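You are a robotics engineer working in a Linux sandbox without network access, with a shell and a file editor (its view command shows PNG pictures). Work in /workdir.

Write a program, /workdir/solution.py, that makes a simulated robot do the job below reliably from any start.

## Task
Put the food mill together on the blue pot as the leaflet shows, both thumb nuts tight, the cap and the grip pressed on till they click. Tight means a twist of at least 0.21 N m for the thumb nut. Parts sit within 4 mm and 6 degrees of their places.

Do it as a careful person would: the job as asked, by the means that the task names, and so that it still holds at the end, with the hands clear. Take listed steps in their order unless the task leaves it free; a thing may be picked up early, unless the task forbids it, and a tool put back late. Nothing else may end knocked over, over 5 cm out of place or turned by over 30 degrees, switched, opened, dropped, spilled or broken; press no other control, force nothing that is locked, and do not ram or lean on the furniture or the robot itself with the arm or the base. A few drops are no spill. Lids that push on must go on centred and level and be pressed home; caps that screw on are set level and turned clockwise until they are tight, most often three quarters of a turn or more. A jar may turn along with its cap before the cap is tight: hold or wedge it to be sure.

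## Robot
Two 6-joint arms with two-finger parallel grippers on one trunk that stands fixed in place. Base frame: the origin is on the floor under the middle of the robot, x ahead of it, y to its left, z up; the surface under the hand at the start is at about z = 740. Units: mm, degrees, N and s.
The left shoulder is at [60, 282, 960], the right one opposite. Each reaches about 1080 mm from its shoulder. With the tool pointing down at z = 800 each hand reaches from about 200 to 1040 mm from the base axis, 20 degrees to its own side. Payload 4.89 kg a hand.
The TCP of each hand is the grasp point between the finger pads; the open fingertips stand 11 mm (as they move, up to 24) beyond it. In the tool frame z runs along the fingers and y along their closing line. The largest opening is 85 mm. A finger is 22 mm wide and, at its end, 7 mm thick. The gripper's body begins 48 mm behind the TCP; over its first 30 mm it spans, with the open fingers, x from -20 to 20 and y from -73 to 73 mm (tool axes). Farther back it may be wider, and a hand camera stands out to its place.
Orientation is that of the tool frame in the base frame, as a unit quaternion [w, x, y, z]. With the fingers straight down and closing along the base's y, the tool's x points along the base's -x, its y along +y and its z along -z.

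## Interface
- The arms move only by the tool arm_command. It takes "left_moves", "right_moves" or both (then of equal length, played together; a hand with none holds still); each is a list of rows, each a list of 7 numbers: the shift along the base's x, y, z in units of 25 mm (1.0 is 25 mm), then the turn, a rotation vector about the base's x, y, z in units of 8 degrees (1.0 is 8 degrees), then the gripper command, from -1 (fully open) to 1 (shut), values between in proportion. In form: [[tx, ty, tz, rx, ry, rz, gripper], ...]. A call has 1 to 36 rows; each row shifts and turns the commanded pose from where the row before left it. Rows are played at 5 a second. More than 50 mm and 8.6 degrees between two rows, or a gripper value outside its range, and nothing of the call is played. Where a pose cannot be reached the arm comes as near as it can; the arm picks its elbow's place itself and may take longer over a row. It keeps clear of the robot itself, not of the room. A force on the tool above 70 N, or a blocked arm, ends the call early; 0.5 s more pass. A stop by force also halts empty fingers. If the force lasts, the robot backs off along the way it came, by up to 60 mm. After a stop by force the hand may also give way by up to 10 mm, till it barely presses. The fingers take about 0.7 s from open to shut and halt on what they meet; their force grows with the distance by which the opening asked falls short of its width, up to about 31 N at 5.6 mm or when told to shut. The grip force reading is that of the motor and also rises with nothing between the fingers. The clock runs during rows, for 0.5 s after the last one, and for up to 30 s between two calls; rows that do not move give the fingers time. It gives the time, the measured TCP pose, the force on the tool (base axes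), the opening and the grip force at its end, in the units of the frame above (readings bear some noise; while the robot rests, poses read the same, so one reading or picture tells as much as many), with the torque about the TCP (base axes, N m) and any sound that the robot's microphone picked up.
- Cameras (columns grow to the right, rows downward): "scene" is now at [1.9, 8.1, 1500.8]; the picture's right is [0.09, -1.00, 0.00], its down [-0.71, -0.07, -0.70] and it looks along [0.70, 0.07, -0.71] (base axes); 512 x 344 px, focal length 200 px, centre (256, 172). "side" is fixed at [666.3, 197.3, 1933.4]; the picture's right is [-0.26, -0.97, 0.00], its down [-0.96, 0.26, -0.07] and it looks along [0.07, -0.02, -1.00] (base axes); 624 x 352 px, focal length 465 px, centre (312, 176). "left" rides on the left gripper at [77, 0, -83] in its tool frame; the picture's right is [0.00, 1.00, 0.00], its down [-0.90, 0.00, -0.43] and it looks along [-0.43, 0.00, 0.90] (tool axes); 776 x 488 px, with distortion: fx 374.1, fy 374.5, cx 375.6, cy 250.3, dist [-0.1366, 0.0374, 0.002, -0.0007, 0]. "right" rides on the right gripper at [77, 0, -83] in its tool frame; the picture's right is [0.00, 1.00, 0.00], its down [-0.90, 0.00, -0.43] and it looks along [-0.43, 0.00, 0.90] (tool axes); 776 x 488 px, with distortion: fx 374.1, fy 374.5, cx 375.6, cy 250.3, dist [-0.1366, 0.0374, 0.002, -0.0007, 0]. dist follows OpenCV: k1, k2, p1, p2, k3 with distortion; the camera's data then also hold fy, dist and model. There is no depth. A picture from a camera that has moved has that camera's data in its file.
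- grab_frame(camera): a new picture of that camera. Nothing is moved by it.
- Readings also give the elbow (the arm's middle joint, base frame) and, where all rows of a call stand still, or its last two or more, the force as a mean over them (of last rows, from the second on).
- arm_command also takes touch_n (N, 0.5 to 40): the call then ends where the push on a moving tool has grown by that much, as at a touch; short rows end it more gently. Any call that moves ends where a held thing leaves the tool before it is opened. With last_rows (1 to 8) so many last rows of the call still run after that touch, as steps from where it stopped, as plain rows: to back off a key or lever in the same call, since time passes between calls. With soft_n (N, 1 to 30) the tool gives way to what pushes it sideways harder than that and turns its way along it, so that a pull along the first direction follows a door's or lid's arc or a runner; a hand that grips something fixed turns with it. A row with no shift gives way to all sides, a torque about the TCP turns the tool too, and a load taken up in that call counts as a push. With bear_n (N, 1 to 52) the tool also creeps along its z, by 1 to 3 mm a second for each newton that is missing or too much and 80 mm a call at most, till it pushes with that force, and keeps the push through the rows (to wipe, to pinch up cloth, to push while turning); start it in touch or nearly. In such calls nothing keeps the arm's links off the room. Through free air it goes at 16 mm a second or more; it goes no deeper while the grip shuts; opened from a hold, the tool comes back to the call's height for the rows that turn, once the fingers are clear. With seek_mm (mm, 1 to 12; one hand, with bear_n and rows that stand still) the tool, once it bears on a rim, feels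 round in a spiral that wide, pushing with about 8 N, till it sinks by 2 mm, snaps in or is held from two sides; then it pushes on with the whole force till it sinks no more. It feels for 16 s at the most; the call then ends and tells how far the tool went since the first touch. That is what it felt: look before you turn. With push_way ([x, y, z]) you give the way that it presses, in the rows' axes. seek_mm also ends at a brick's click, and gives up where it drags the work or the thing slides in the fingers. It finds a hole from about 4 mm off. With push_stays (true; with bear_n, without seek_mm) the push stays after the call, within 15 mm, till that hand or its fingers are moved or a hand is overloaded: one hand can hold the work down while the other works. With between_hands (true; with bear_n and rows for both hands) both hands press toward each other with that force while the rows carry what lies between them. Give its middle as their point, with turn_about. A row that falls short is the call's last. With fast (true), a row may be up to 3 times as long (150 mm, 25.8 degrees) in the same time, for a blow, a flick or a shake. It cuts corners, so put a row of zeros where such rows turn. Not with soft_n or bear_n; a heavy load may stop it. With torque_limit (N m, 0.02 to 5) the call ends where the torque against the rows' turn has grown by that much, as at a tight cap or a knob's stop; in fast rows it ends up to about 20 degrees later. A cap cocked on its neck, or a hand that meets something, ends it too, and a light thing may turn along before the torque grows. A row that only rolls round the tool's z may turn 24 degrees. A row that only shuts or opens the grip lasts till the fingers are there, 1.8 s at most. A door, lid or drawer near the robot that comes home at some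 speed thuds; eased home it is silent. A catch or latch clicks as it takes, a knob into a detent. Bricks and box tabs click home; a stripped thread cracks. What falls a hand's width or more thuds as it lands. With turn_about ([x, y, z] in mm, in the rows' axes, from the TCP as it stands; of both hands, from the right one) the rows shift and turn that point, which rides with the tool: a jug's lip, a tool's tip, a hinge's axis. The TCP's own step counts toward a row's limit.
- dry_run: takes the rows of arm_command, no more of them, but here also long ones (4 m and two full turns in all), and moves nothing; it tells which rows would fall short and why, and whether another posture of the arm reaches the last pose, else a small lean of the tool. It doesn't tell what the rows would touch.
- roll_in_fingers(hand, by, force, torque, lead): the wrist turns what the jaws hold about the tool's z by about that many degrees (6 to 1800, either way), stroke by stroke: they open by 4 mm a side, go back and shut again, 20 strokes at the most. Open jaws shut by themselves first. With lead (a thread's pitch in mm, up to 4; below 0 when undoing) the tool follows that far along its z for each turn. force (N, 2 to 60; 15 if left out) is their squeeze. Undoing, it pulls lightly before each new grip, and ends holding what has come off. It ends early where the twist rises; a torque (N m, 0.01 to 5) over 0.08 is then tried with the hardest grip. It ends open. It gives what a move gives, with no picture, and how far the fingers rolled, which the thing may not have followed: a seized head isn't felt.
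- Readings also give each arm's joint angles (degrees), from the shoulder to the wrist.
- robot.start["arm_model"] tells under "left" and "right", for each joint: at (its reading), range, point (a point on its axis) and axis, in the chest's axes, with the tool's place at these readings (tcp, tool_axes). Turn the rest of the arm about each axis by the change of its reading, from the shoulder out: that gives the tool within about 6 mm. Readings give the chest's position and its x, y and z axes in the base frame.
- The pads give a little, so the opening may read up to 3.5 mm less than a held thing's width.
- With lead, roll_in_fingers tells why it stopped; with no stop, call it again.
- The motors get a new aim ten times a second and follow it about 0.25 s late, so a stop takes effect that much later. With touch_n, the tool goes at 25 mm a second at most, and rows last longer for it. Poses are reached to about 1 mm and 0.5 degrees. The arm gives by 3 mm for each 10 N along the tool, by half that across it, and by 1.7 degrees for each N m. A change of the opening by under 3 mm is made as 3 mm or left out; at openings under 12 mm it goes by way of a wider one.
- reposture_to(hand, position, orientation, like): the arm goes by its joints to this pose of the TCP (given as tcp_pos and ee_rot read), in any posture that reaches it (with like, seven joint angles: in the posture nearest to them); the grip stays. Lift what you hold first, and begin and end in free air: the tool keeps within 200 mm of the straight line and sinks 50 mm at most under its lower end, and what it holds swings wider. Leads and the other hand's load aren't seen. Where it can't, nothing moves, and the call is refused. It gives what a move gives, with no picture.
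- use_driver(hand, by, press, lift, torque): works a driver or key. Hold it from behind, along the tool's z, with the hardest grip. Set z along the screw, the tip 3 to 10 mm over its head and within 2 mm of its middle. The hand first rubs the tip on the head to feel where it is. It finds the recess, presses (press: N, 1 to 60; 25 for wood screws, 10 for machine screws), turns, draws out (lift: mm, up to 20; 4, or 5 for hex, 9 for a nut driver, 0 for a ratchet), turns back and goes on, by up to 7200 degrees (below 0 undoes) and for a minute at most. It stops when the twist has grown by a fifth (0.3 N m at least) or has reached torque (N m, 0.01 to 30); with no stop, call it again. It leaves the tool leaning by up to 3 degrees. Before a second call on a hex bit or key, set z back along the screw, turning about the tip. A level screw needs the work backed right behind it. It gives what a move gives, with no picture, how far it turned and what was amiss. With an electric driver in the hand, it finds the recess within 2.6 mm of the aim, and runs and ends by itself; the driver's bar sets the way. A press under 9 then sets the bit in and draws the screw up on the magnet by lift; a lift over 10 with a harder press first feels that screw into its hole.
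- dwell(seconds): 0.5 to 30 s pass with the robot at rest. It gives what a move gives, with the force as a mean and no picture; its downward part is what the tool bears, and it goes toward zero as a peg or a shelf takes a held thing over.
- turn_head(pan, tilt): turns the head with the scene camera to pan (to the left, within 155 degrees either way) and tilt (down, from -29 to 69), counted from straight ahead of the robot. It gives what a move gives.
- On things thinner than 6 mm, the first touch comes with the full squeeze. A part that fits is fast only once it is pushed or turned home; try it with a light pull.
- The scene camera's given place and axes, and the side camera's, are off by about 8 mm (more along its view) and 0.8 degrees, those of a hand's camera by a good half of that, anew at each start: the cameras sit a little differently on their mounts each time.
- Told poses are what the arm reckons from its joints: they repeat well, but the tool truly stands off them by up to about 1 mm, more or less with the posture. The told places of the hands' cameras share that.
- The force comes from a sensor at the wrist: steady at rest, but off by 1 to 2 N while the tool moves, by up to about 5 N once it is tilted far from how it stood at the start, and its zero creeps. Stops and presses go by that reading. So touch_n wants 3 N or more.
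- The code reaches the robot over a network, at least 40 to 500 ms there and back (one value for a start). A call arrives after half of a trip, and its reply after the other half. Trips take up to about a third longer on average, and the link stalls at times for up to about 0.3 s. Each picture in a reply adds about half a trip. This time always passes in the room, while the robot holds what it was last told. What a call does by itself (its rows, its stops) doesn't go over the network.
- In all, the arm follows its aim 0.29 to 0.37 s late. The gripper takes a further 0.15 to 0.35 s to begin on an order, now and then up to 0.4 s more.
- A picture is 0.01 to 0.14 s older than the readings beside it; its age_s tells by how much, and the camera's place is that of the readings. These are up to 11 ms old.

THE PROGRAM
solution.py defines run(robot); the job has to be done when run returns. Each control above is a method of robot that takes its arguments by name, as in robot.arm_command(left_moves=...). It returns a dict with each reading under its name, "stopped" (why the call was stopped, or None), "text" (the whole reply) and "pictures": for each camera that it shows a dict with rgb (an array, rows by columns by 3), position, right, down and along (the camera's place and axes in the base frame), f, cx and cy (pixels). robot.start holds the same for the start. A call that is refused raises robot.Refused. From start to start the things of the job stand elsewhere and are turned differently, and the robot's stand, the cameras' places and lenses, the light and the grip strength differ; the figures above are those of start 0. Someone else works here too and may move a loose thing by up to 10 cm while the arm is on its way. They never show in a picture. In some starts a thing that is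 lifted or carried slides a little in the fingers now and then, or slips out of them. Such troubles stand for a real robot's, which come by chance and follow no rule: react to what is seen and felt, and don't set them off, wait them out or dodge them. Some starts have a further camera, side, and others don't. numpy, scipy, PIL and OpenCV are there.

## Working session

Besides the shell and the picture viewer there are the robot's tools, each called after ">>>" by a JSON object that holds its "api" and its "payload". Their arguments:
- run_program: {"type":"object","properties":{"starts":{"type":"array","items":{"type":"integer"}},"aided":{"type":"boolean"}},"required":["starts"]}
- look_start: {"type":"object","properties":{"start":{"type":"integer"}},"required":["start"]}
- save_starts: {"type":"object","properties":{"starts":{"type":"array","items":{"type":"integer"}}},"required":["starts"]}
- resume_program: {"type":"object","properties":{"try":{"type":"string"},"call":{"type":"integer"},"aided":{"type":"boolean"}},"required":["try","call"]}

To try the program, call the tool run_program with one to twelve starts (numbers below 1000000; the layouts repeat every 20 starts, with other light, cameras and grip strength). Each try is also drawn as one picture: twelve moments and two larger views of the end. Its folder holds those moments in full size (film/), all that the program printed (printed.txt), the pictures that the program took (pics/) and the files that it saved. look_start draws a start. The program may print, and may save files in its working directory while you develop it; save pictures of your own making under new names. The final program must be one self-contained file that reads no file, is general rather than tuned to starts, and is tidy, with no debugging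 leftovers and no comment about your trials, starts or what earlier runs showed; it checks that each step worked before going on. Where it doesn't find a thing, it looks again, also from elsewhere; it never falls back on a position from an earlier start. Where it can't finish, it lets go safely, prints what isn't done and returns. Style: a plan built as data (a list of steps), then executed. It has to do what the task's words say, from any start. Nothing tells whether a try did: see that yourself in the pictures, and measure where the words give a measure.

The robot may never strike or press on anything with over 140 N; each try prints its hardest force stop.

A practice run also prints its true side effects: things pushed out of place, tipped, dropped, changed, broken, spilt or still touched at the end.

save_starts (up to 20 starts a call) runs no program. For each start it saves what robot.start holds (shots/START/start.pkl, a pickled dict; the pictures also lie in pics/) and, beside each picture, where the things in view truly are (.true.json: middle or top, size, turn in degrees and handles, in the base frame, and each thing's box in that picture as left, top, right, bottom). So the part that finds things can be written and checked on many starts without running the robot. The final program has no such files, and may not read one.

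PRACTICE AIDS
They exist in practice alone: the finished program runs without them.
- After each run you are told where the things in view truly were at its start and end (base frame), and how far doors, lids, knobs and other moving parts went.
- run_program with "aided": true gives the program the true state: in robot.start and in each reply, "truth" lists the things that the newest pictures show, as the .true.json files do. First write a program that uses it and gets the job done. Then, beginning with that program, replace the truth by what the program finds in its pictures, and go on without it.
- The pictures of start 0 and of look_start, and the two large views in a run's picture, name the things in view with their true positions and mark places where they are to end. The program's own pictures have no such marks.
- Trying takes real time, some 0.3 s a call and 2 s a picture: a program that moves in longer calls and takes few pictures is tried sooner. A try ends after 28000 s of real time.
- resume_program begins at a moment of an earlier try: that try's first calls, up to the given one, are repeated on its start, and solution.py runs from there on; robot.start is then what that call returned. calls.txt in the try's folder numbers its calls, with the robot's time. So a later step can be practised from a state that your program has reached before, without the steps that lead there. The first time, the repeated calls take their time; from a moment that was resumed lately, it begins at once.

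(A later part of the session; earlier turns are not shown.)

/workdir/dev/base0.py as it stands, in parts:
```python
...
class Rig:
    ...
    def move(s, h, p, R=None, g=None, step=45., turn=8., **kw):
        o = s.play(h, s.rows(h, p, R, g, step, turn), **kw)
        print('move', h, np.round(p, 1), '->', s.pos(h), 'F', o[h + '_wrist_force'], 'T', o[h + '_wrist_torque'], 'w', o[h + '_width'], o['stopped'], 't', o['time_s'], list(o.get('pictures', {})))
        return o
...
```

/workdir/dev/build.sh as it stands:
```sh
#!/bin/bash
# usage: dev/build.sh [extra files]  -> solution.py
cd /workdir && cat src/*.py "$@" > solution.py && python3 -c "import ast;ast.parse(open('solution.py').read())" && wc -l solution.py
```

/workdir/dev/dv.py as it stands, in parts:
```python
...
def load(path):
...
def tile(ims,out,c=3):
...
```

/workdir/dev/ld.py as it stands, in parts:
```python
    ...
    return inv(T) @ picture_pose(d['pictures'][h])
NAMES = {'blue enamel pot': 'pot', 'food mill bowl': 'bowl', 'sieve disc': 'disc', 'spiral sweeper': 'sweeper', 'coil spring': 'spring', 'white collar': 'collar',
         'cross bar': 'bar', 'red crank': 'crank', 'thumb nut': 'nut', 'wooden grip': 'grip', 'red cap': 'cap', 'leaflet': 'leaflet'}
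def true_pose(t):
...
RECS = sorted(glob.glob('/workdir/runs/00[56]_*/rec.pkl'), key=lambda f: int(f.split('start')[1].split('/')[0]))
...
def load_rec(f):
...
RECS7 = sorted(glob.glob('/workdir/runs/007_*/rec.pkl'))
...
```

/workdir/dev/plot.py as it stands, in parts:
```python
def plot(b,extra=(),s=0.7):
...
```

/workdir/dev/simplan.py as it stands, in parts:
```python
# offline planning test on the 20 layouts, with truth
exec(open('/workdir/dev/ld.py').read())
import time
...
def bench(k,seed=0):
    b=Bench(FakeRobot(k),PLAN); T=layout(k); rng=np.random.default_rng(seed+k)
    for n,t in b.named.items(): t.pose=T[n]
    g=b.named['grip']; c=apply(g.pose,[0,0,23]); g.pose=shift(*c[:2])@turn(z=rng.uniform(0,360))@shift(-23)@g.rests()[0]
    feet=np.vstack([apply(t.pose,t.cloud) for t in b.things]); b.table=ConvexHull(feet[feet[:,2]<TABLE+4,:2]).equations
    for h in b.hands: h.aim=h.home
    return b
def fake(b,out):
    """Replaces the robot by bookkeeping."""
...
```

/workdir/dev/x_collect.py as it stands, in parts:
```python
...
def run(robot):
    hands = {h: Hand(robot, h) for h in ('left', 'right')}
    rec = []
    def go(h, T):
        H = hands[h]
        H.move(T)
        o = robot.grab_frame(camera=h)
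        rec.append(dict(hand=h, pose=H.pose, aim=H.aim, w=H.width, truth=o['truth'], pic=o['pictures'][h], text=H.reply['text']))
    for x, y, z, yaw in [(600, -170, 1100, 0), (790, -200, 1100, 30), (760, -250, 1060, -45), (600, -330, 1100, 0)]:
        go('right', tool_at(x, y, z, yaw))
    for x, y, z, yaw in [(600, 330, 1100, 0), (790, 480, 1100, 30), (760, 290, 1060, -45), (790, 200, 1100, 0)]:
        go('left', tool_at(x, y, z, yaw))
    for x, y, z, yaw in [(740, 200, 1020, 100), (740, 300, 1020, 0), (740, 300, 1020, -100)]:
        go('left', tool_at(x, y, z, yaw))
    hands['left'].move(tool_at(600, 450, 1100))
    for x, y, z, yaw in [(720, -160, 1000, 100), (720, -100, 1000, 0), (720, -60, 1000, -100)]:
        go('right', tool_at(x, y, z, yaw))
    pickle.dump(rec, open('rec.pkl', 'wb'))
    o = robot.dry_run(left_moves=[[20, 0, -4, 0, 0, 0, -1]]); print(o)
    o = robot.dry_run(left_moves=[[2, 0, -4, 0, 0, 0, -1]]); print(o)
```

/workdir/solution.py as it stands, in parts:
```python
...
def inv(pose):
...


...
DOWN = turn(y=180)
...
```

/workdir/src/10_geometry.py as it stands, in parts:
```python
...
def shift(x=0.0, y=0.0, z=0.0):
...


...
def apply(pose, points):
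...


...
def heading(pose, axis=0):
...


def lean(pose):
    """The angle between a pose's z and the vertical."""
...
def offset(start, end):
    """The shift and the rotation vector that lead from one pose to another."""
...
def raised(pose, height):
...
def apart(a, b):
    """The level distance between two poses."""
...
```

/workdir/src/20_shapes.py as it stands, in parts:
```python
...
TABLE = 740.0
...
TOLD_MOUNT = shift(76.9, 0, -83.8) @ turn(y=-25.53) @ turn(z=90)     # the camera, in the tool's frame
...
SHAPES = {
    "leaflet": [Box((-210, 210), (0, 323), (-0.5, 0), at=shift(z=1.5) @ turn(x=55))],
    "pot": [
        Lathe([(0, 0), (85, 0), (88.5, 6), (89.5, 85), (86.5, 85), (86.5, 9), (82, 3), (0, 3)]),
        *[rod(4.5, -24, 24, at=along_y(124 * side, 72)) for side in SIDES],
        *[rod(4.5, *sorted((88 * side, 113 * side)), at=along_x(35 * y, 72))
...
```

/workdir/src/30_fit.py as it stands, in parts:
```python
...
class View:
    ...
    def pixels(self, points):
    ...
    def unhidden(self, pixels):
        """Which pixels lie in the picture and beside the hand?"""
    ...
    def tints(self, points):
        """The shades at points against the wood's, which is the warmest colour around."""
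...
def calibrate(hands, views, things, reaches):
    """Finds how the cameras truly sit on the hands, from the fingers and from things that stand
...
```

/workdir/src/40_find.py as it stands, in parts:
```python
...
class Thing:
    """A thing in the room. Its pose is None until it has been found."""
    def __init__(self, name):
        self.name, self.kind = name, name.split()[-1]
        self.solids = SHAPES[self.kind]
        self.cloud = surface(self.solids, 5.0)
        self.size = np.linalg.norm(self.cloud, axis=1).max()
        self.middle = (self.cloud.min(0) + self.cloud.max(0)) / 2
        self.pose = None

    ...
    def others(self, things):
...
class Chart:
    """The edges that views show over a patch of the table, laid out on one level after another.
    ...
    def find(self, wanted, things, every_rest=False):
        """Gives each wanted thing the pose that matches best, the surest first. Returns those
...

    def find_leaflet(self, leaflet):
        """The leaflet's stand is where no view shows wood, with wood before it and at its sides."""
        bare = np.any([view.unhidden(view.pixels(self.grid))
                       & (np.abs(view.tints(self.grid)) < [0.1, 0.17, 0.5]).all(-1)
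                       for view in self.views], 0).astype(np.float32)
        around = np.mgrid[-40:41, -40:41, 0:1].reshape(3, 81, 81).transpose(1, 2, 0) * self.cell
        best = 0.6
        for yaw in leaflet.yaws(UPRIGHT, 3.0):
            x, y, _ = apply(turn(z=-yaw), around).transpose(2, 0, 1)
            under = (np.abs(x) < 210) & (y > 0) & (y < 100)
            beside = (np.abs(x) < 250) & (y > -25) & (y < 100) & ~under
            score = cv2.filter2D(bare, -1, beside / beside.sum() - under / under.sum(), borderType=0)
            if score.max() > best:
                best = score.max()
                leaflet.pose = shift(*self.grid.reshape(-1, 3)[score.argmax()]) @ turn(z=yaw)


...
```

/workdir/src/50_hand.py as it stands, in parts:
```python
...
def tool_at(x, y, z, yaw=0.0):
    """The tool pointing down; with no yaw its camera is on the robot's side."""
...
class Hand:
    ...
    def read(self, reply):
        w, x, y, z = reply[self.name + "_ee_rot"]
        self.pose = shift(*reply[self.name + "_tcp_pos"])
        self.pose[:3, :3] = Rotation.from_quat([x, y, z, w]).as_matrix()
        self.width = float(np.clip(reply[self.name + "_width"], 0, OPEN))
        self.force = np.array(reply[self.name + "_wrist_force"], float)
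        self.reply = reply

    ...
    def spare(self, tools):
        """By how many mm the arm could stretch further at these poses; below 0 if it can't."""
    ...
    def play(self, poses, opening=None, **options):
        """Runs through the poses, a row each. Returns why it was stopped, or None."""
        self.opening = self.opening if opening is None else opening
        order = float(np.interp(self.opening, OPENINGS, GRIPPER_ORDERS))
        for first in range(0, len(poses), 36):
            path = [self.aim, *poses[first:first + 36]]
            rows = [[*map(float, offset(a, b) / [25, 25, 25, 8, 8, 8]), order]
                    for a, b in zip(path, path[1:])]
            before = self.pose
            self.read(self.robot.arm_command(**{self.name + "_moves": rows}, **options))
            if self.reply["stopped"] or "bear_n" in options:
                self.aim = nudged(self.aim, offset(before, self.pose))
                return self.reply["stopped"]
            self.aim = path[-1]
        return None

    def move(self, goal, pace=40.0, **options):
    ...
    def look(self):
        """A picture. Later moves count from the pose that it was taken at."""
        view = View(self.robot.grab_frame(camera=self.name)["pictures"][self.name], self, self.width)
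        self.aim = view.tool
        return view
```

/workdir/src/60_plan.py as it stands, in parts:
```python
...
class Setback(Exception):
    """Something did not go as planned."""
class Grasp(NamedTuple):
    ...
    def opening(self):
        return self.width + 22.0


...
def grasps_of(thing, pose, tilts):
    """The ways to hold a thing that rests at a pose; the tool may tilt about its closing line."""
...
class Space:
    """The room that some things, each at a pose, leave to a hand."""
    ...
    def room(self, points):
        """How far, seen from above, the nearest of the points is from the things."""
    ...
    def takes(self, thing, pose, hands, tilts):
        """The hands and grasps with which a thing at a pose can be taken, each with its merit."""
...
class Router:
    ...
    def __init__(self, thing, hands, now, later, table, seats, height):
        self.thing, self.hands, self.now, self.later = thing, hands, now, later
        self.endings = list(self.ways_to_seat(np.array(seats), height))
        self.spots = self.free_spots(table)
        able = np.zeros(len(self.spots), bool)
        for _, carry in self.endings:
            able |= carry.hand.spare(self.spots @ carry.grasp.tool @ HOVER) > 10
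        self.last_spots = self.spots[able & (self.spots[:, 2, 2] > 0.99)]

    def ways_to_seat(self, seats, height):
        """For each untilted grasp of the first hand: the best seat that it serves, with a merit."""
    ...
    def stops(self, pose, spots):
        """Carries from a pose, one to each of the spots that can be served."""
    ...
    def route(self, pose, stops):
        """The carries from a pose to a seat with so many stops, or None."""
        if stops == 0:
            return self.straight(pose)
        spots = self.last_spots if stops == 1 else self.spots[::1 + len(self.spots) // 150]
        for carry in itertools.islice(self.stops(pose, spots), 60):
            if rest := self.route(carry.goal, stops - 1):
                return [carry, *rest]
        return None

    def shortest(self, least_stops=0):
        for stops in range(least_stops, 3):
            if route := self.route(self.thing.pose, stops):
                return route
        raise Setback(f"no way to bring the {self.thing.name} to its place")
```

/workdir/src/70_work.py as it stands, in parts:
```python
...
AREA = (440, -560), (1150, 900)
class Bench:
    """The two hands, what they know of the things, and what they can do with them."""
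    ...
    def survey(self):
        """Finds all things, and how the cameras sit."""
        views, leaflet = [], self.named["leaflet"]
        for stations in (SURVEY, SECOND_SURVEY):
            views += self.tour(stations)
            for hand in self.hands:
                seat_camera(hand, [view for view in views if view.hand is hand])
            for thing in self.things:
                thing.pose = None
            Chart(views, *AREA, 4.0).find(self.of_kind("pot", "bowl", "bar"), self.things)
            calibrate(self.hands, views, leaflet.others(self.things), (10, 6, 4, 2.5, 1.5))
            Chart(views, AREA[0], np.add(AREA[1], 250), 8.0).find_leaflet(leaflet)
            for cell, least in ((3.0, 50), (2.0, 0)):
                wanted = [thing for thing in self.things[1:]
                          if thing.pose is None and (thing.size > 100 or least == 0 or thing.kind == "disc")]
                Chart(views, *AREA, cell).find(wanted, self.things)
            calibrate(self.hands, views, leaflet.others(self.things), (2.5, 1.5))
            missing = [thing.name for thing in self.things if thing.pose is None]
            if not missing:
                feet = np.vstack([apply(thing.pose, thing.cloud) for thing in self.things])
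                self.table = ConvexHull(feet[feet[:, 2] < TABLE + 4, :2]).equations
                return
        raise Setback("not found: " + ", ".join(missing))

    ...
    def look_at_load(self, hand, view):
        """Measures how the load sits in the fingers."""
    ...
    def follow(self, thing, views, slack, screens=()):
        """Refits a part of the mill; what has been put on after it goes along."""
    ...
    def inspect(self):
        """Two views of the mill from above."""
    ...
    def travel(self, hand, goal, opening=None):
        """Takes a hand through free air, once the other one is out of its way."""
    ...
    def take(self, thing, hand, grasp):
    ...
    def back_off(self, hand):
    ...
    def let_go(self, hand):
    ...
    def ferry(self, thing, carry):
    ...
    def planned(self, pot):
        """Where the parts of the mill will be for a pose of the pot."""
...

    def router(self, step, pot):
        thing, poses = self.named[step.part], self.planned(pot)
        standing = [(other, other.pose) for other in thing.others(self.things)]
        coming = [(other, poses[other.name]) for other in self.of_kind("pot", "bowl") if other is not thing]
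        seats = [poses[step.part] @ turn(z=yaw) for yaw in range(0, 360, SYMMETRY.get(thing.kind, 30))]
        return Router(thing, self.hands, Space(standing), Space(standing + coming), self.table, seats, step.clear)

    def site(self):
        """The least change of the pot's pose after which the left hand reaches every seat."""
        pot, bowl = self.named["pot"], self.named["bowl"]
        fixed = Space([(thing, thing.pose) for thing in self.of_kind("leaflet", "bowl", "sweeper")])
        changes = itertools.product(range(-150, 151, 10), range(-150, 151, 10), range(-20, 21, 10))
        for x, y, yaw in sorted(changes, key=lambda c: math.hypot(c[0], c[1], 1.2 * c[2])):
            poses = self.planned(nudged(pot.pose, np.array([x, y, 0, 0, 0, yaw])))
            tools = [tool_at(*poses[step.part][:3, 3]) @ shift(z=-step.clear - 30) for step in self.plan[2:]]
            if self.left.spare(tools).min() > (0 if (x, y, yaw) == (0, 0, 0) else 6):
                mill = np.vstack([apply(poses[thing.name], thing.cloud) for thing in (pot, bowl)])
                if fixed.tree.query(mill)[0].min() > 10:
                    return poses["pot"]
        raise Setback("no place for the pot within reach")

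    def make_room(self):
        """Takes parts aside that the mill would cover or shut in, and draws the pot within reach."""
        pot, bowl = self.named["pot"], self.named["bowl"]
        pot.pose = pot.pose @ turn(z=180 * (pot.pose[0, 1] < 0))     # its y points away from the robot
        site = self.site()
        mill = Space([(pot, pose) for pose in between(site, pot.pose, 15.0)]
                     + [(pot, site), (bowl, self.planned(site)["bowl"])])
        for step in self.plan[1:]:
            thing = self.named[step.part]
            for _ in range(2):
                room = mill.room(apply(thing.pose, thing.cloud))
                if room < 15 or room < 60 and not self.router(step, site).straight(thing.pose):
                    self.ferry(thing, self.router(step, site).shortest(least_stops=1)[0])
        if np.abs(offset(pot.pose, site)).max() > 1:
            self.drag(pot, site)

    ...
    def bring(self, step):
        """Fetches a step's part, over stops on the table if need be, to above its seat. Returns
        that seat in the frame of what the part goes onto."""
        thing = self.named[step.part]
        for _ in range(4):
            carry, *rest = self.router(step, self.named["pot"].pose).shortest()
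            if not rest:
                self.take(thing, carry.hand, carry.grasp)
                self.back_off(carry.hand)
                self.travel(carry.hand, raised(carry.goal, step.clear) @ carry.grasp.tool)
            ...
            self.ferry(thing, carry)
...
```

View /tmp/a.png

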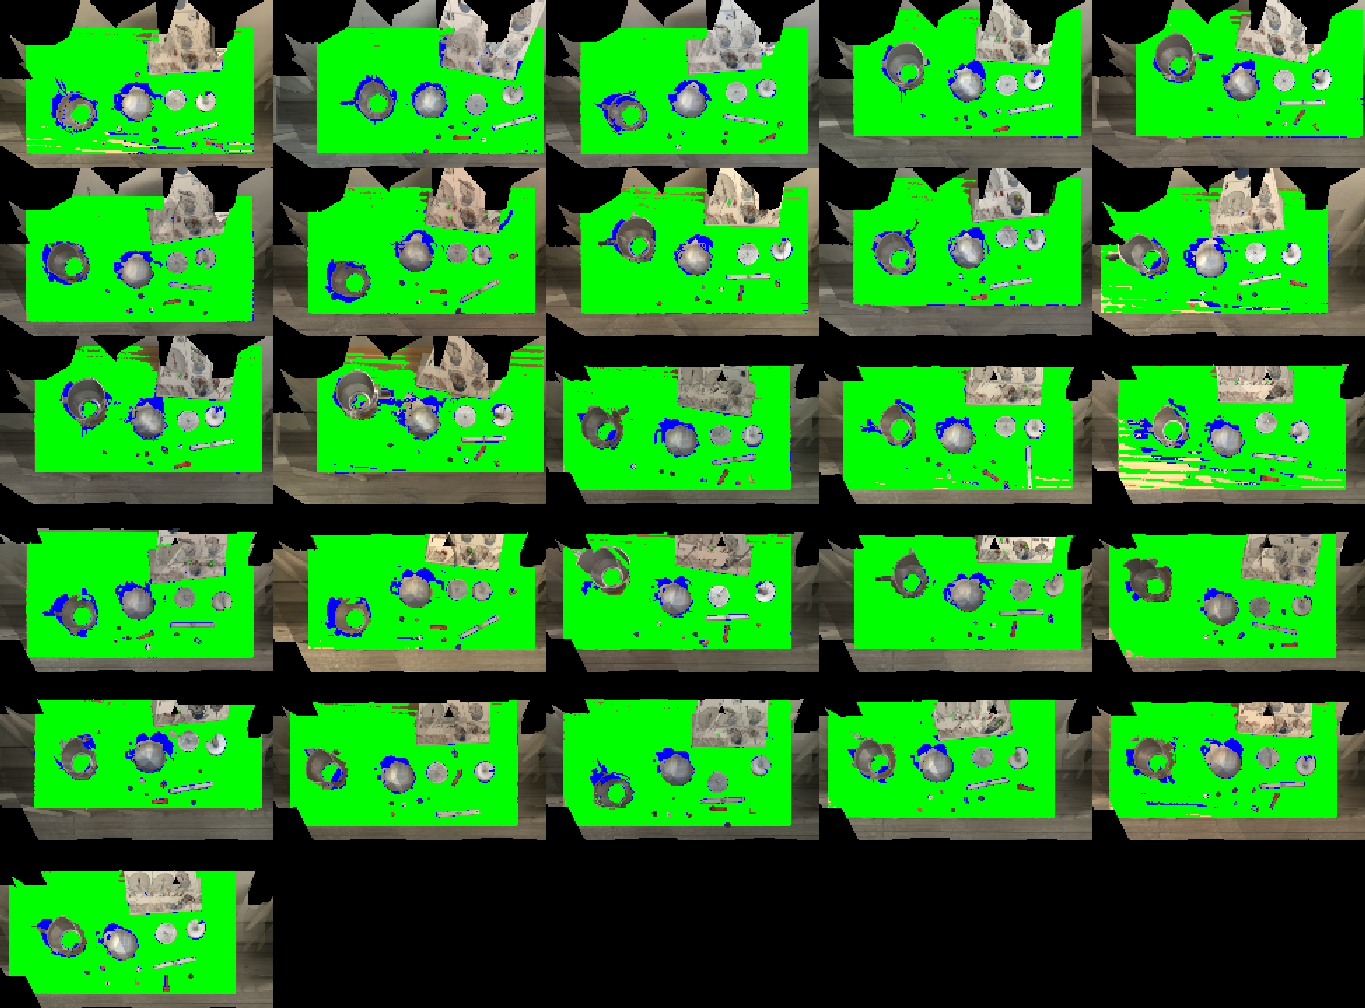

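```bash
cd /workdir; export OMP_NUM_THREADS=1 OPENBLAS_NUM_THREADS=1
python3 - <<'E'
s=open('src/40_find.py').read()
a=s.index('    def find_leaflet'); b=s.index('        around = np.mgrid[-40:41')
s=s[:a]+'''    @functools.cached_property
    def bare(self):
        """The cells in which some view shows wood."""
        return np.any([view.unhidden(view.pixels(self.grid))
                       & (np.abs(view.tints(self.grid)) < [0.09, 0.15, 0.5]).all(-1)
                       for view in self.views], 0)

    def table_sides(self, inset):
        """Lines (a, b, c) around the table's top; a x + b y + c is below 0 within `inset` of none."""
        labels, _ = ndimage.label(ndimage.binary_opening(self.bare, iterations=2))
        top = labels == np.bincount(labels[labels > 0]).argmax()
        return ConvexHull(self.grid[top][:, :2]).equations + [0, 0, inset]

    def find_leaflet(self, leaflet):
        """The leaflet's stand is where no view shows wood, with wood before it and at its sides."""
'''+s[b:]
s=s.replace('''            score = cv2.filter2D(bare, -1, beside / beside.sum() - under / under.sum(), borderType=0)
''','''            kernel = beside / beside.sum() - under / under.sum()
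            score = cv2.filter2D(self.bare.astype(np.float32), -1, kernel, borderType=cv2.BORDER_CONSTANT)
''')
s=s.replace('''"""Lines (a, b, c) around the table's top; a x + b y + c is below 0 within `inset` of none."""''','''"""Lines (a, b, c), set in from the table's edges; a x + b y + c is below 0 inside of them."""''')
open('src/40_find.py','w').write(s)

s=open('src/70_work.py').read()
a=s.index('            Chart(views, AREA[0], np.add'); b=s.index('        raise Setback("not found')
s=s[:a]+'''            coarse = Chart(views, AREA[0], np.add(AREA[1], 250), 8.0)
            coarse.find_leaflet(leaflet)
            self.table = coarse.table_sides(25.0)
            for cell, size in ((3.0, 60), (2.0, 0)):
                wanted = [thing for thing in self.things[1:] if thing.pose is None and thing.span > size]
                Chart(views, *AREA, cell).find(wanted, self.things)
            calibrate(self.hands, views, leaflet.others(self.things), (2.5, 1.5))
            missing = [thing.name for thing in self.things if thing.pose is None]
            if not missing:
                return
'''+s[b:]
open('src/70_work.py','w').write(s)
s=open('src/40_find.py').read()
s=s.replace('''        self.middle = (self''','''        self.span = np.ptp(self.cloud, axis=0)[:2].min()
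        self.middle = (self''')
open('src/40_find.py','w').write(s)

s=open('src/60_plan.py').read()
s=s.replace('''        self.last_spots = self.spots[able & (self.spots[:, 2, 2] > 0.99)]
''','''        self.last_spots = self.spots[able & (self.spots[:, 2, 2] > 0.99)]
        stretch = np.max([hand.stretch(shift(*spot[:3, 3]) @ DOWN) for spot in self.spots], 0)
''').replace('''        stretch = np.max([hand.stretch(shift(*spot[:3, 3]) @ DOWN) for spot in self.spots], 0)
''','''        from_robot = np.linalg.norm(self.spots[:, :2, 3] - [650, 100], axis=1)
        self.first_spots = self.spots[np.argsort(from_robot, kind="stable")][::7]
''').replace("self.spots[::1 + len(self.spots) // 150]","self.first_spots").replace("from_robot","off_centre")
open('src/60_plan.py','w').write(s)

s=open('dev/simplan.py').read()
s=s.replace("    feet=np.vstack([apply(t.pose,t.cloud) for t in b.things]); b.table=ConvexHull(feet[feet[:,2]<TABLE+4,:2]).equations\n","    b.table=pickle.load(open('/workdir/dev/tables.pkl','rb'))[k]\n")
open('dev/simplan.py','w').write(s)
E
cat > /tmp/a.py <<'E'
exec(open('/workdir/dev/ld.py').read())
R={}
for f in RECS+RECS7:
    hands,views,truth=load_rec(f); V=views[:8 if f in RECS7 else 6]
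    M,P=pickle.load(open(f.replace('rec.pkl','det.pkl'),'rb'))
    for h in hands: hands[h].mount=M[h]
    ch=Chart(V,(440,-560),(1400,1150),8.); k=int(f.split('start')[1].split('/')[0])%20
    R[k]=T=ch.table_sides(25.); l=Thing('leaflet'); ch.find_leaflet(l)
    xs=np.arange(440,900.); print(k,[xs[(np.c_[xs,0*xs+y]@T[:,:2].T+T[:,2]<0).all(1)].min() for y in(-200,0,400)],round(apart(l.pose,P['leaflet'])),end=' | ')
pickle.dump(R,open('/workdir/dev/tables.pkl','wb'))
E
timeout 300 python3 /tmp/a.py | sed 's/np.float64//g'
timeout 400 python3 dev/simplan.py 'range(0,10)' > /tmp/o1 2>&1 & timeout 400 python3 dev/simplan.py 'range(10,20)' > /tmp/o2 2>&1; wait; cat /tmp/o1 /tmp/o2 | sed -E 's/ (bow|spr|col|bar|fir|sec|cra|cap):L\b/ ./g'
```

```text
0 [(546.0), (546.0), (546.0)] 0 | 1 [(546.0), (546.0), (546.0)] 8 | 2 [(546.0), (546.0), (595.0)] 8 | 3 [(546.0), (546.0), (546.0)] 0 | 4 [(594.0), (594.0), (594.0)] 0 | 5 [(596.0), (594.0), (594.0)] 0 | 6 [(594.0), (594.0), (594.0)] 0 | 7 [(546.0), (546.0), (546.0)] 8 | 8 [(642.0), (642.0), (642.0)] 0 | 9 [(546.0), (546.0), (546.0)] 0 | 10 [(546.0), (546.0), (546.0)] 8 | 11 [(594.0), (594.0), (594.0)] 0 | 12 [(594.0), (594.0), (594.0)] 0 | 13 [(546.0), (546.0), (546.0)] 0 | 14 [(546.0), (546.0), (546.0)] 0 | 15 [(546.0), (546.0), (546.0)] 0 | 16 [(546.0), (546.0), (546.0)] 0 | 17 [(642.0), (642.0), (642.0)] 0 | 18 [(642.0), (642.0), (642.0)] 0 | 19 [(546.0), (546.0), (546.0)] 0 | 4 [(594.0), (594.0), (594.0)] 0 | 6 [(594.0), (594.0), (594.0)] 0 | 8 [(642.0), (642.0), (642.0)] 8 | 11 [(594.0), (594.0), (594.0)] 0 | 17 [(642.0), (642.0), (642.0)] 0 | 18 [(642.0), (642.0), (642.0)] 0 | 0: . [0 0 0] . dis:L swe:R swe:L . . . . . . . gri:L45 gri:L 14s
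1: [0 0 0] . dis:R dis:L swe:R swe:L . . . . . . . gri:R-45 gri:L 14s
2: col:R [0 0 0] . dis:L-15 dis:L swe:R swe:L . . . . . . . gri:L-45 gri:L 13s
3: . . [0 0 0] . dis:R dis:L swe:R swe:L . . . . . . . gri:L45 gri:L 15s
4: dis:R-15 . . pot:L [0 0 -10] . dis:L swe:R swe:L . . . . . . . gri:R15 gri:R-45 gri:L 15s
5: dis:R-15 [0 0 0] . dis:L swe:R swe:L . . . . . . . gri:L45 gri:L 14s
6: . fir:R pot:L [-20 0 -10] . dis:R dis:L swe:R swe:L . . bar:R . . . . . gri:R45 gri:L 16s
7: . fir:R gri:R-45 [0 0 0] . dis:L swe:R swe:L . . . . . . . gri:L 14s
8: dis:R-35 spr:R . gri:L-45 pot:L [-30 20 -10] . dis:L swe:R-15 swe:L . . . . . . cap:R . FAIL no way to bring the grip to its place (53s) 69s
9: . . . [0 0 0] . dis:L swe:R swe:L . . . . . . . gri:R35 gri:R45 gri:L 21s
10: . [0 0 0] . dis:L swe:R swe:L . . . . . . . gri:R45 gri:L 13s
11: . . [0 0 0] . dis:L-15 dis:L swe:R-15 swe:L . . . . . . . gri:L gri:R-45 gri:L 14s
12: dis:R-35 . [0 0 0] . dis:L swe:R swe:L . . . . . . . gri:L-45 gri:L 13s
13: [0 0 0] . dis:L swe:R swe:L . . . . . . . gri:L45 gri:L 11s
14: [0 0 0] . dis:L swe:R swe:L . . . . . . cap:L35 . gri:R45 gri:L 13s
15: . [0 0 0] . dis:R dis:L swe:R swe:L . . bar:R . . . . . FAIL no way to bring the grip to its place (31s) 43s
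16: [0 0 0] . dis:R dis:L swe:R swe:L . . . . . cra:R . . gri:R45 gri:L 12s
17: dis:L-25 fir:R . gri:R45 pot:L [-20 10 -10] . dis:L swe:R-15 swe:L . . bar:R . . . . . gri:L 15s
18: dis:R-15 . pot:L [-20 20 -20] . dis:L swe:R swe:L . . FAIL no way to bring the bar to its place . . cra:R . . FAIL no way to bring the grip to its place (41s) 53s
19: . gri:R-45 [0 0 0] . dis:L swe:R swe:L . . . . . . . gri:L 14s
```

```bash
cd /workdir; export OMP_NUM_THREADS=1 OPENBLAS_NUM_THREADS=1
python3 - <<'E'
s=open('src/70_work.py').read()
s=s.replace('''        changes = itertools.product(range(-150''','''        holds = [(step, grasps_of(self.named[step.part], shift(z=TABLE), (0,))[0]) for step in self.plan[1:]]
        changes = itertools.product(range(-150''')
s=s.replace('''            tools = [tool_at(*poses[step.part][:3, 3]) @ shift(z=-step.clear - 30) for step in self.plan[2:]]
            if self.left.spare(tools).min() > (0 if (x, y, yaw) == (0, 0, 0) else 6):
''','''            tools = [raised(poses[step.part], step.clear) @ grasp.tool for step, grasp in holds]
            if self.left.stretch(tools).max() < STRETCH - 6:
''')
open('src/70_work.py','w').write(s)
E
cat > /tmp/a.py <<'E'
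__name__='x'
exec(open('/workdir/dev/simplan.py').read()); exec(open('/workdir/dev/plot.py').read())
ims=[]
for k,name in ((18,'bar'),(15,'grip'),(18,'grip')):
    b=bench(k); out=[]; fake(b,out); b.make_room()
    for s in PLAN:
        if s.part==name: break
        b.named[s.part].pose=b.planned(b.named['pot'].pose)[s.part]; b.mill.append(b.named[s.part])
    r=b.router(s,b.named['pot'].pose); t=r.thing
    print(k,name,len(r.endings),len(r.spots),len(r.last_spots),[(round(m),h.name,g.tilt) for m,h,g in r.now.takes(t,t.pose,b.hands,TILTS)])
    st=list(itertools.islice(r.stops(t.pose,r.last_spots),5)); print(len(st))
    ims.append(plot(b,[(t,c.goal) for c in st],.55))
dv.tile(ims,'/tmp/a.png',2)
E
timeout 200 python3 /tmp/a.py
```

```text
18 bar 2 2326 1086 []
0
15 grip 24 14879 4806 [(146, 'right', 0), (144, 'left', 0), (139, 'left', 0), (137, 'right', 0), (135, 'right', 15), (133, 'right', -15), (132, 'left', 15), (131, 'left', -15), (128, 'left', 15), (128, 'right', 25), (126, 'left', -15), (126, 'right', 15), (125, 'right', -25), (124, 'right', -15), (123, 'left', -25), (120, 'right', 35), (120, 'left', 25), (118, 'right', 25), (117, 'right', -35), (115, 'right', -25), (114, 'left', -35), (113, 'left', 35), (110, 'right', 35), (108, 'right', -45), (107, 'right', -35), (103, 'right', 45), (80, 'left', -45), (72, 'right', -45)]
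5
18 grip 24 12040 3321 [(149, 'right', 0), (142, 'left', -15), (138, 'right', 15), (137, 'right', -15), (134, 'left', -25), (134, 'right', 0), (131, 'right', 25), (129, 'right', -25), (126, 'left', -35), (123, 'right', 35), (122, 'right', 15), (121, 'right', -15), (121, 'right', -35), (118, 'left', -45), (116, 'right', 45), (114, 'right', 25), (113, 'right', -45), (112, 'right', -25), (106, 'right', 35), (104, 'right', -35), (98, 'right', 45), (95, 'right', -45)]
5
```

View /tmp/a.png

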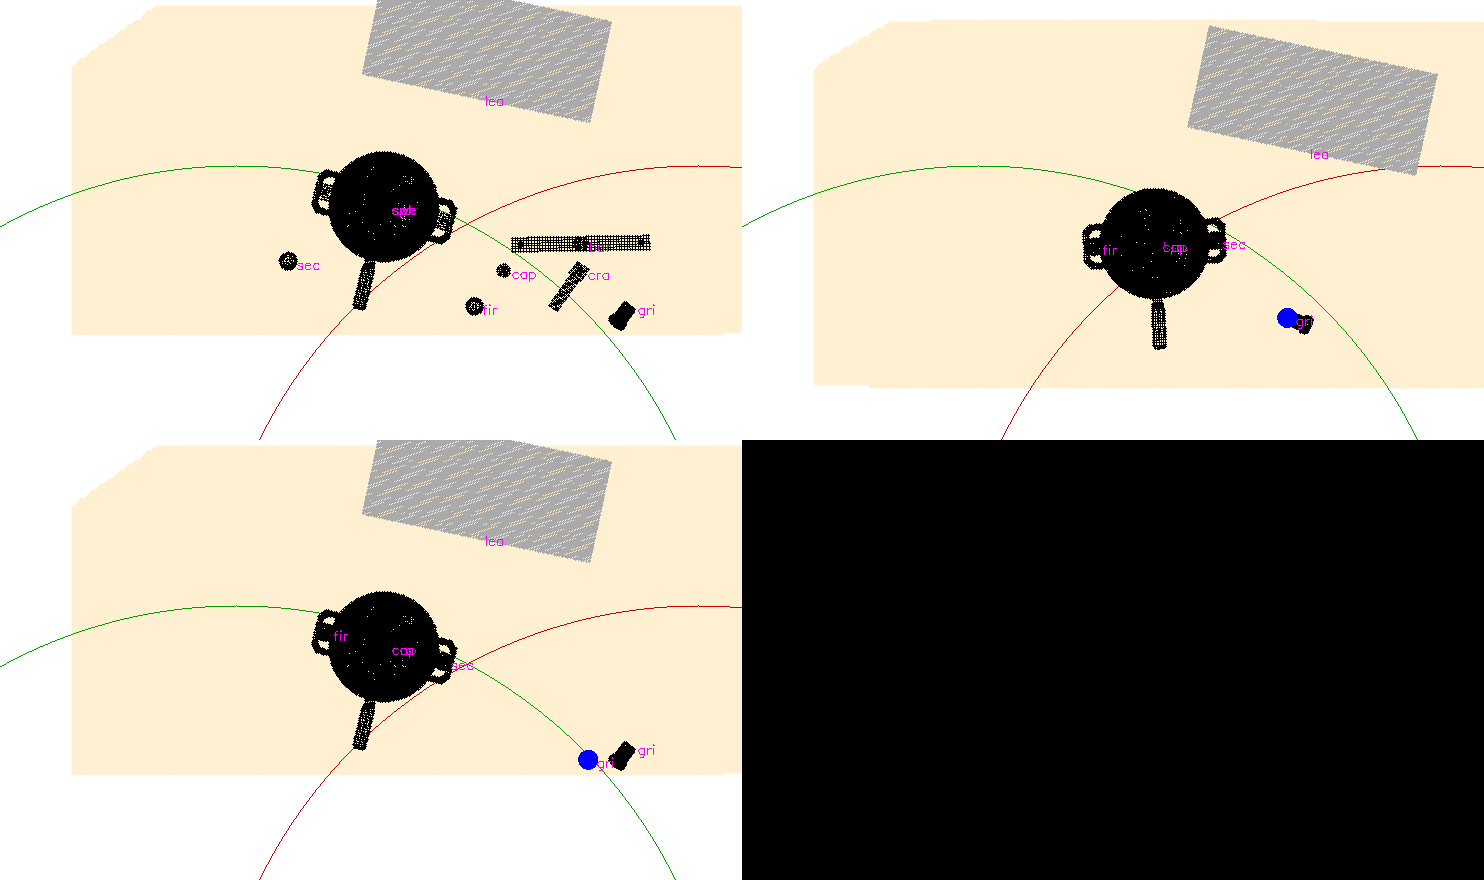

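```bash
cd /workdir; export OMP_NUM_THREADS=1 OPENBLAS_NUM_THREADS=1
python3 - <<'E'
s=open('src/60_plan.py').read()
a=s.index('    def shortest(self')
s=s[:a]+'''    def shortest(self, least_stops=0):
        routes = (self.route(self.thing.pose, stops) for stops in range(least_stops, 3) if self.endings)
        return next(filter(None, routes), None)
'''
s=s.replace("self.width + 22.0","self.width + 20.0")
open('src/60_plan.py','w').write(s)
s=open('src/70_work.py').read()
s=s.replace('''                    self.ferry(thing, self.router(step, site).shortest(least_stops=1)[0])
''','''                    self.put_aside(step, site)
''')
s=s.replace('''    def make_room(self):''','''    def put_aside(self, step, pot):
        route = self.router(step, pot).shortest(least_stops=1)
        if route is None:
            raise Setback(f"no way to take the {step.part} aside")
        self.ferry(self.named[step.part], route[0])

    def make_room(self):''')
a=s.index('        thing = self.named[step.part]\n        for _ in range(4):')
s=s[:a]+'''        thing, pot = self.named[step.part], self.named["pot"]
        for _ in range(5):
            route = self.router(step, pot.pose).shortest()
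            if route is None:
                around = Space([(thing, thing.pose)])
                loose = [(around.room(apply(other.pose, other.cloud)), k) for k, later in enumerate(self.plan)
                         if (other := self.named[later.part]) is not thing and other not in self.mill]
                if not loose or min(loose)[0] > 50:
                    break
                self.put_aside(self.plan[min(loose)[1]], pot.pose)
            elif len(route) > 1:
                self.ferry(thing, route[0])
            else:
                hand, grasp, seat = route[0]
                self.take(thing, hand, grasp)
                self.back_off(hand)
                self.travel(hand, raised(seat, step.clear) @ grasp.tool)
                return inv(self.named[step.onto].pose) @ seat
        raise Setback(f"no way to bring the {thing.name} to its place")
'''
open('src/70_work.py','w').write(s)
E
timeout 500 python3 dev/simplan.py '[8,15,18,17,4,6]' > /tmp/o1 2>&1 & timeout 500 python3 dev/simplan.py '[8,15,18,17,4,6,7,9,11]' 100 > /tmp/o2 2>&1; wait; cat /tmp/o1 /tmp/o2 | sed -E 's/ (bow|spr|col|bar|fir|sec|cra|cap):L\b/ ./g'
```

```text
8: dis:R-35 spr:R . . gri:L-45 pot:L [-30 0 -20] . dis:L swe:R-15 swe:L . . . . . . cap:R . FAIL no way to bring the grip to its place 18s
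15: . [0 0 0] . dis:R dis:L swe:R swe:L . . bar:R . . . . . FAIL no way to bring the grip to its place 12s
18: dis:R-15 . pot:L [-30 10 -20] . dis:L swe:R swe:L . . bar:R25 . . . cra:R . . FAIL no way to bring the grip to its place 13s
17: dis:L-25 fir:R . gri:R45 pot:L [-20 20 -10] . dis:L swe:R-15 swe:L . . bar:R . . . . . FAIL no way to bring the grip to its place 16s
4: dis:R-15 . . pot:L [-10 -0 -10] . dis:L swe:R swe:L . . . . . . . gri:R15 gri:R-45 gri:L 15s
6: . fir:R pot:L [-20 0 -10] . dis:R dis:L swe:R swe:L . . bar:R . . . . . gri:R45 gri:L 15s
8: dis:R-35 spr:R . . gri:R45 pot:L [-30 0 -20] . dis:L swe:R-15 swe:L . . . . . . cap:R . FAIL no way to bring the grip to its place 19s
15: . [0 0 0] . dis:R dis:L swe:R swe:L . . bar:R . . . . . FAIL no way to bring the grip to its place 12s
18: dis:R-15 . pot:L [-30 10 -20] . dis:L swe:R swe:L . . bar:R25 . . . cra:R . . FAIL no way to bring the grip to its place 13s
17: dis:L-25 fir:R . gri:L pot:L [-20 20 -10] . dis:L swe:R-15 swe:L . . bar:R . . . . . FAIL no way to bring the grip to its place 16s
4: dis:R-15 . . pot:L [-10 -0 -10] . dis:L swe:R swe:L . . . . . . . gri:R gri:R-45 gri:L 15s
6: . fir:R pot:L [-20 0 -10] . dis:R dis:L swe:R swe:L . . bar:R . . . . . gri:R25 gri:R-45 gri:L 16s
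7: . fir:R gri:R-45 [0 0 0] . dis:L swe:R swe:L . . . . . . . gri:L 14s
9: . . . [0 0 0] . dis:L swe:R swe:L . . . . . . . gri:R-45 gri:L 17s
11: . . [0 0 0] . dis:L-15 dis:L swe:R-15 swe:L . . . . . . . gri:L gri:R-45 gri:L 14s
```

```bash
cd /workdir; export OMP_NUM_THREADS=1 OPENBLAS_NUM_THREADS=1
python3 - <<'E'
s=open('src/70_work.py').read()
s=s.replace('''        """Fetches a step's part, over stops on the table if need be, to above its seat. Returns
        that seat in the frame of what the part goes onto."""''','''        """Fetches a step's part, over stops on the table if need be, to above its seat."""''')
s=s.replace('''                return inv(self.named[step.onto].pose) @ seat
''','''                hand.hold = hand.hold @ inv(seat) @ self.seat(step)     # the same, as the part is symmetric
                return
''')
s=s.replace('''    def router(self, step, pot):''','''    def seat(self, step):
        return self.named[step.onto].pose @ step.seat

    def router(self, step, pot):''')
s+='''
    # Putting together

    def line_up(self, step):
        """Looks at the load and at the mill. Returns the pose of the tool with the load seated."""
        hand = self.left
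        view = hand.look()
        self.look_at_load(hand, view)
        held = [(hand.load.solids, view.tool @ hand.hold)]
        self.follow(self.mill[:2][-1], [view], (3, 3, 0, 0, 0, 1), held)
        return self.seat(step) @ inv(hand.hold)

    def lower(self, step, tool):
        """Lowers the load onto its seat. Returns how far above the seat it came to a halt."""
        hand = self.left
        hand.move(raised(tool, step.entry + 6), pace=10)
        hand.move(raised(tool, -3), pace=2.5, touch_n=5)
        return hand.aim[2, 3] - tool[2, 3]

    def lay(self, step):
        hand = self.left
        tool = self.line_up(step)
        if self.lower(step, tool) > 3:
            hand.play([hand.aim] * 2, bear_n=8, seek_mm=4)
        self.mill.append(hand.load)
        self.let_go(hand)

    def check(self, step):
        views = self.inspect()
        thing = self.named[step.part]
        self.follow(self.mill[1], views, (3, 3, 1, 0.5, 0.5, 2))
        self.follow(thing, views, (2, 2, 2, 2, 2, 3 * (thing.kind in SYMMETRY)))
        return offset(self.seat(step), thing.pose)
'''
open('src/70_work.py','w').write(s)
E
cat > dev/x_log.py <<'E'


# ---- dev harness
import pickle, time, os, traceback
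np.set_printoptions(precision=1, suppress=True, linewidth=220)
LOGF = open('log.txt', 'w')
def log(*a): print(*a, file=LOGF, flush=True)
SHORT = {'blue enamel pot': 'pot', 'food mill bowl': 'bowl', 'sieve disc': 'disc', 'spiral sweeper': 'sweeper', 'coil spring': 'spring', 'white collar': 'collar',
         'cross bar': 'bar', 'red crank': 'crank', 'thumb nut': 'nut', 'wooden grip': 'grip', 'red cap': 'cap', 'leaflet': 'leaflet'}
def pp(P): return '(%.1f %.1f %.1f y%.1f l%.1f)' % (*P[:3, 3], heading(P), lean(P)) if P is not None else 'None'
class Spy:
    def __init__(s, robot): s.r = robot; s.n = 0; s.start = robot.start; s.Refused = robot.Refused; s.truth = []; s.about = None
    def __getattr__(s, name):
        def call(**kw):
            try: o = getattr(s.r, name)(**kw)
            except s.r.Refused as e: s.n += 1; log(s.n, 'REFUSED', name, e); raise
            s.n += 1
            if name == 'grab_frame':
                s.truth = o.get('truth', [])
                log(s.n, 'look', kw['camera'], ' '.join('%s%s y%s t%s' % (SHORT.get(t['name']), t['centre'], t['yaw'], t['tilt']) for t in s.truth if s.about and SHORT.get(t['name']) == s.about))
                return o
            h = kw.get('hand') or ('left' if 'left_moves' in kw else 'right')
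            rows = np.array(kw.get(h + '_moves', np.zeros((1, 7)))); opts = {k: v for k, v in kw.items() if not k.endswith('_moves') and k != 'hand'}
            said = [l for l in o['text'].split('\n') if not l.startswith(('left_', 'right_', 'time_s', 'chest', 'head', 'truth')) and l.strip()]
            log(s.n, 't%.0f' % o['time_s'], name if name != 'arm_command' else '', h[0], len(rows), rows[:, :3].sum(0) * 25, opts or '', '->', np.array(o[h + '_tcp_pos']), 'F', np.array(o[h + '_wrist_force']),
                'T', ' '.join('%.2f' % x for x in o[h + '_wrist_torque']), 'w', o[h + '_width'], '|'.join(said)[:420])
            return o
        return call
_fit = fit
def fit(solids, pose, views, slack, screens=(), reaches=(6, 3, 1.5), about=None):
    out, sup = _fit(solids, pose, views, slack, screens, reaches, about)
    if len(views) <= 3 and VERBOSE:
        name = next((k for k, v in SHAPES.items() if v is solids), '?')
        log('    fit', name, pp(out), 'moved', offset(pose, out), 'sup %.2f' % sup)
    return out, sup
VERBOSE = True
def spy_on(cls, *names):
    for name in names:
        def wrapper(self, *a, _f=getattr(cls, name), _n=name, **k):
            t = next((x for x in a if isinstance(x, (Thing, Step))), None)
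            if t is not None: self.robot.about = (t.name if isinstance(t, Thing) else t.part).split()[-1]
            g = next((x for x in a if isinstance(x, Grasp)), None)
            log('==', _n, getattr(t, 'name', None) or getattr(t, 'part', ''), 'tilt %s' % g.tilt if g else '')
            try: r = _f(self, *a, **k)
            except Setback as e: log('== SETBACK in', _n, ':', e); raise
            if r is not None and not isinstance(r, list): log('==', _n, '->', pp(r) if np.shape(r) == (4, 4) else r)
            return r
        setattr(cls, name, wrapper)
def state(b):
    return dict(poses={t.name: t.pose for t in b.things}, mill=[t.name for t in b.mill], table=b.table,
                hands={h.name: (h.mount, h.aim, h.opening, h.load and h.load.name, h.hold) for h in b.hands})
def save(b, tag):
    pickle.dump(state(b), open('ck_%s_%d.pkl' % (tag.replace(' ', ''), b.robot.n), 'wb')); log('#### checkpoint', tag, b.robot.n)
def restore(b, f):
    d = pickle.load(open(f, 'rb')); b.robot.n = int(f.split('_')[-1][:-4])
    for t in b.things: t.pose = d['poses'][t.name]
    b.mill = [b.named[n] for n in d['mill']]; b.table = d['table']
    for h in b.hands:
        h.mount, h.aim, h.opening, load, h.hold = d['hands'][h.name]; h.load = load and b.named[load]
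E
cat > dev/x_t1.py <<'E'

spy_on(Bench, 'survey', 'make_room', 'take', 'set_down', 'drag', 'bring', 'line_up', 'lower', 'lay', 'check')
def run(robot):
    b = Bench(Spy(robot), PLAN)
    try:
        b.survey(); log({t.name: pp(t.pose) for t in b.things}); log([offset(TOLD_MOUNT, h.mount) for h in b.hands]); save(b, 'room')
        b.make_room()
        for s in PLAN[:6]:
            save(b, s.part); b.bring(s); save(b, 'fix' + s.part); getattr(b, s.fix)(s); b.check(s)
        save(b, 'end')
    except Exception:
        log(traceback.format_exc())
E
dev/build.sh dev/x_log.py dev/x_t1.py
```

```text
1468 solution.py
```

>>> {"api": "run_program", "payload": {"starts": [0], "aided": true}}

```text
start 0: the program ran to its end; ended at 343 s after 142 calls; force stops 1, the hardest at 70 N; side effects: none; picture: runs/008_start0/film.png
truly, at the start (base frame, mm): blue enamel pot middle [799.0, 226.0, 783.0], turned -90.0 degrees; food mill bowl middle [873.0, 611.0, 790.0], turned 29.0 degrees; sieve disc middle [830.0, -1.0, 751.0], turned -82.0 degrees; spiral sweeper middle [827.0, -183.0, 798.0], turned -63.0 degrees; coil spring middle [574.0, 88.0, 754.0], turned 18.0 degrees; white collar middle [653.0, 494.0, 746.0], turned -92.0 degrees; cross bar middle [692.0, -80.0, 748.0], turned -82.0 degrees; red crank middle [592.0, -15.0, 758.0], turned 146.0 degrees; thumb nut middle [611.0, 275.0, 748.0], turned 115.0 degrees; thumb nut middle [628.0, 337.0, 748.0], turned -24.0 degrees; wooden grip middle [576.0, -175.0, 755.0], turned 13.0 degrees; red cap middle [558.0, -102.0, 749.0], turned -36.0 degrees
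truly, at the end (base frame, mm): blue enamel pot middle [801.0, 223.0, 783.0], turned -91.0 degrees; food mill bowl middle [754.0, 222.0, 840.0], turned -89.0 degrees; sieve disc middle [800.0, 222.0, 804.0], turned -44.0 degrees; spiral sweeper middle [800.0, 222.0, 854.0], turned -88.0 degrees; coil spring middle [800.0, 224.0, 843.0], turned 49.0 degrees; white collar middle [800.0, 223.0, 863.0], turned -116.0 degrees; cross bar middle [800.0, 223.0, 877.0], turned -89.0 degrees; red crank middle [592.0, -15.0, 758.0], turned 146.0 degrees; thumb nut middle [561.0, 275.0, 748.0], turned 146.0 degrees; thumb nut middle [628.0, 337.0, 748.0], turned -24.0 degrees; wooden grip middle [576.0, -169.0, 754.0], turned 81.0 degrees; red cap middle [558.0, -102.0, 749.0], turned -36.0 degrees; leaflet middle [1061.0, 23.0, 873.0], turned -99.0 degrees
```

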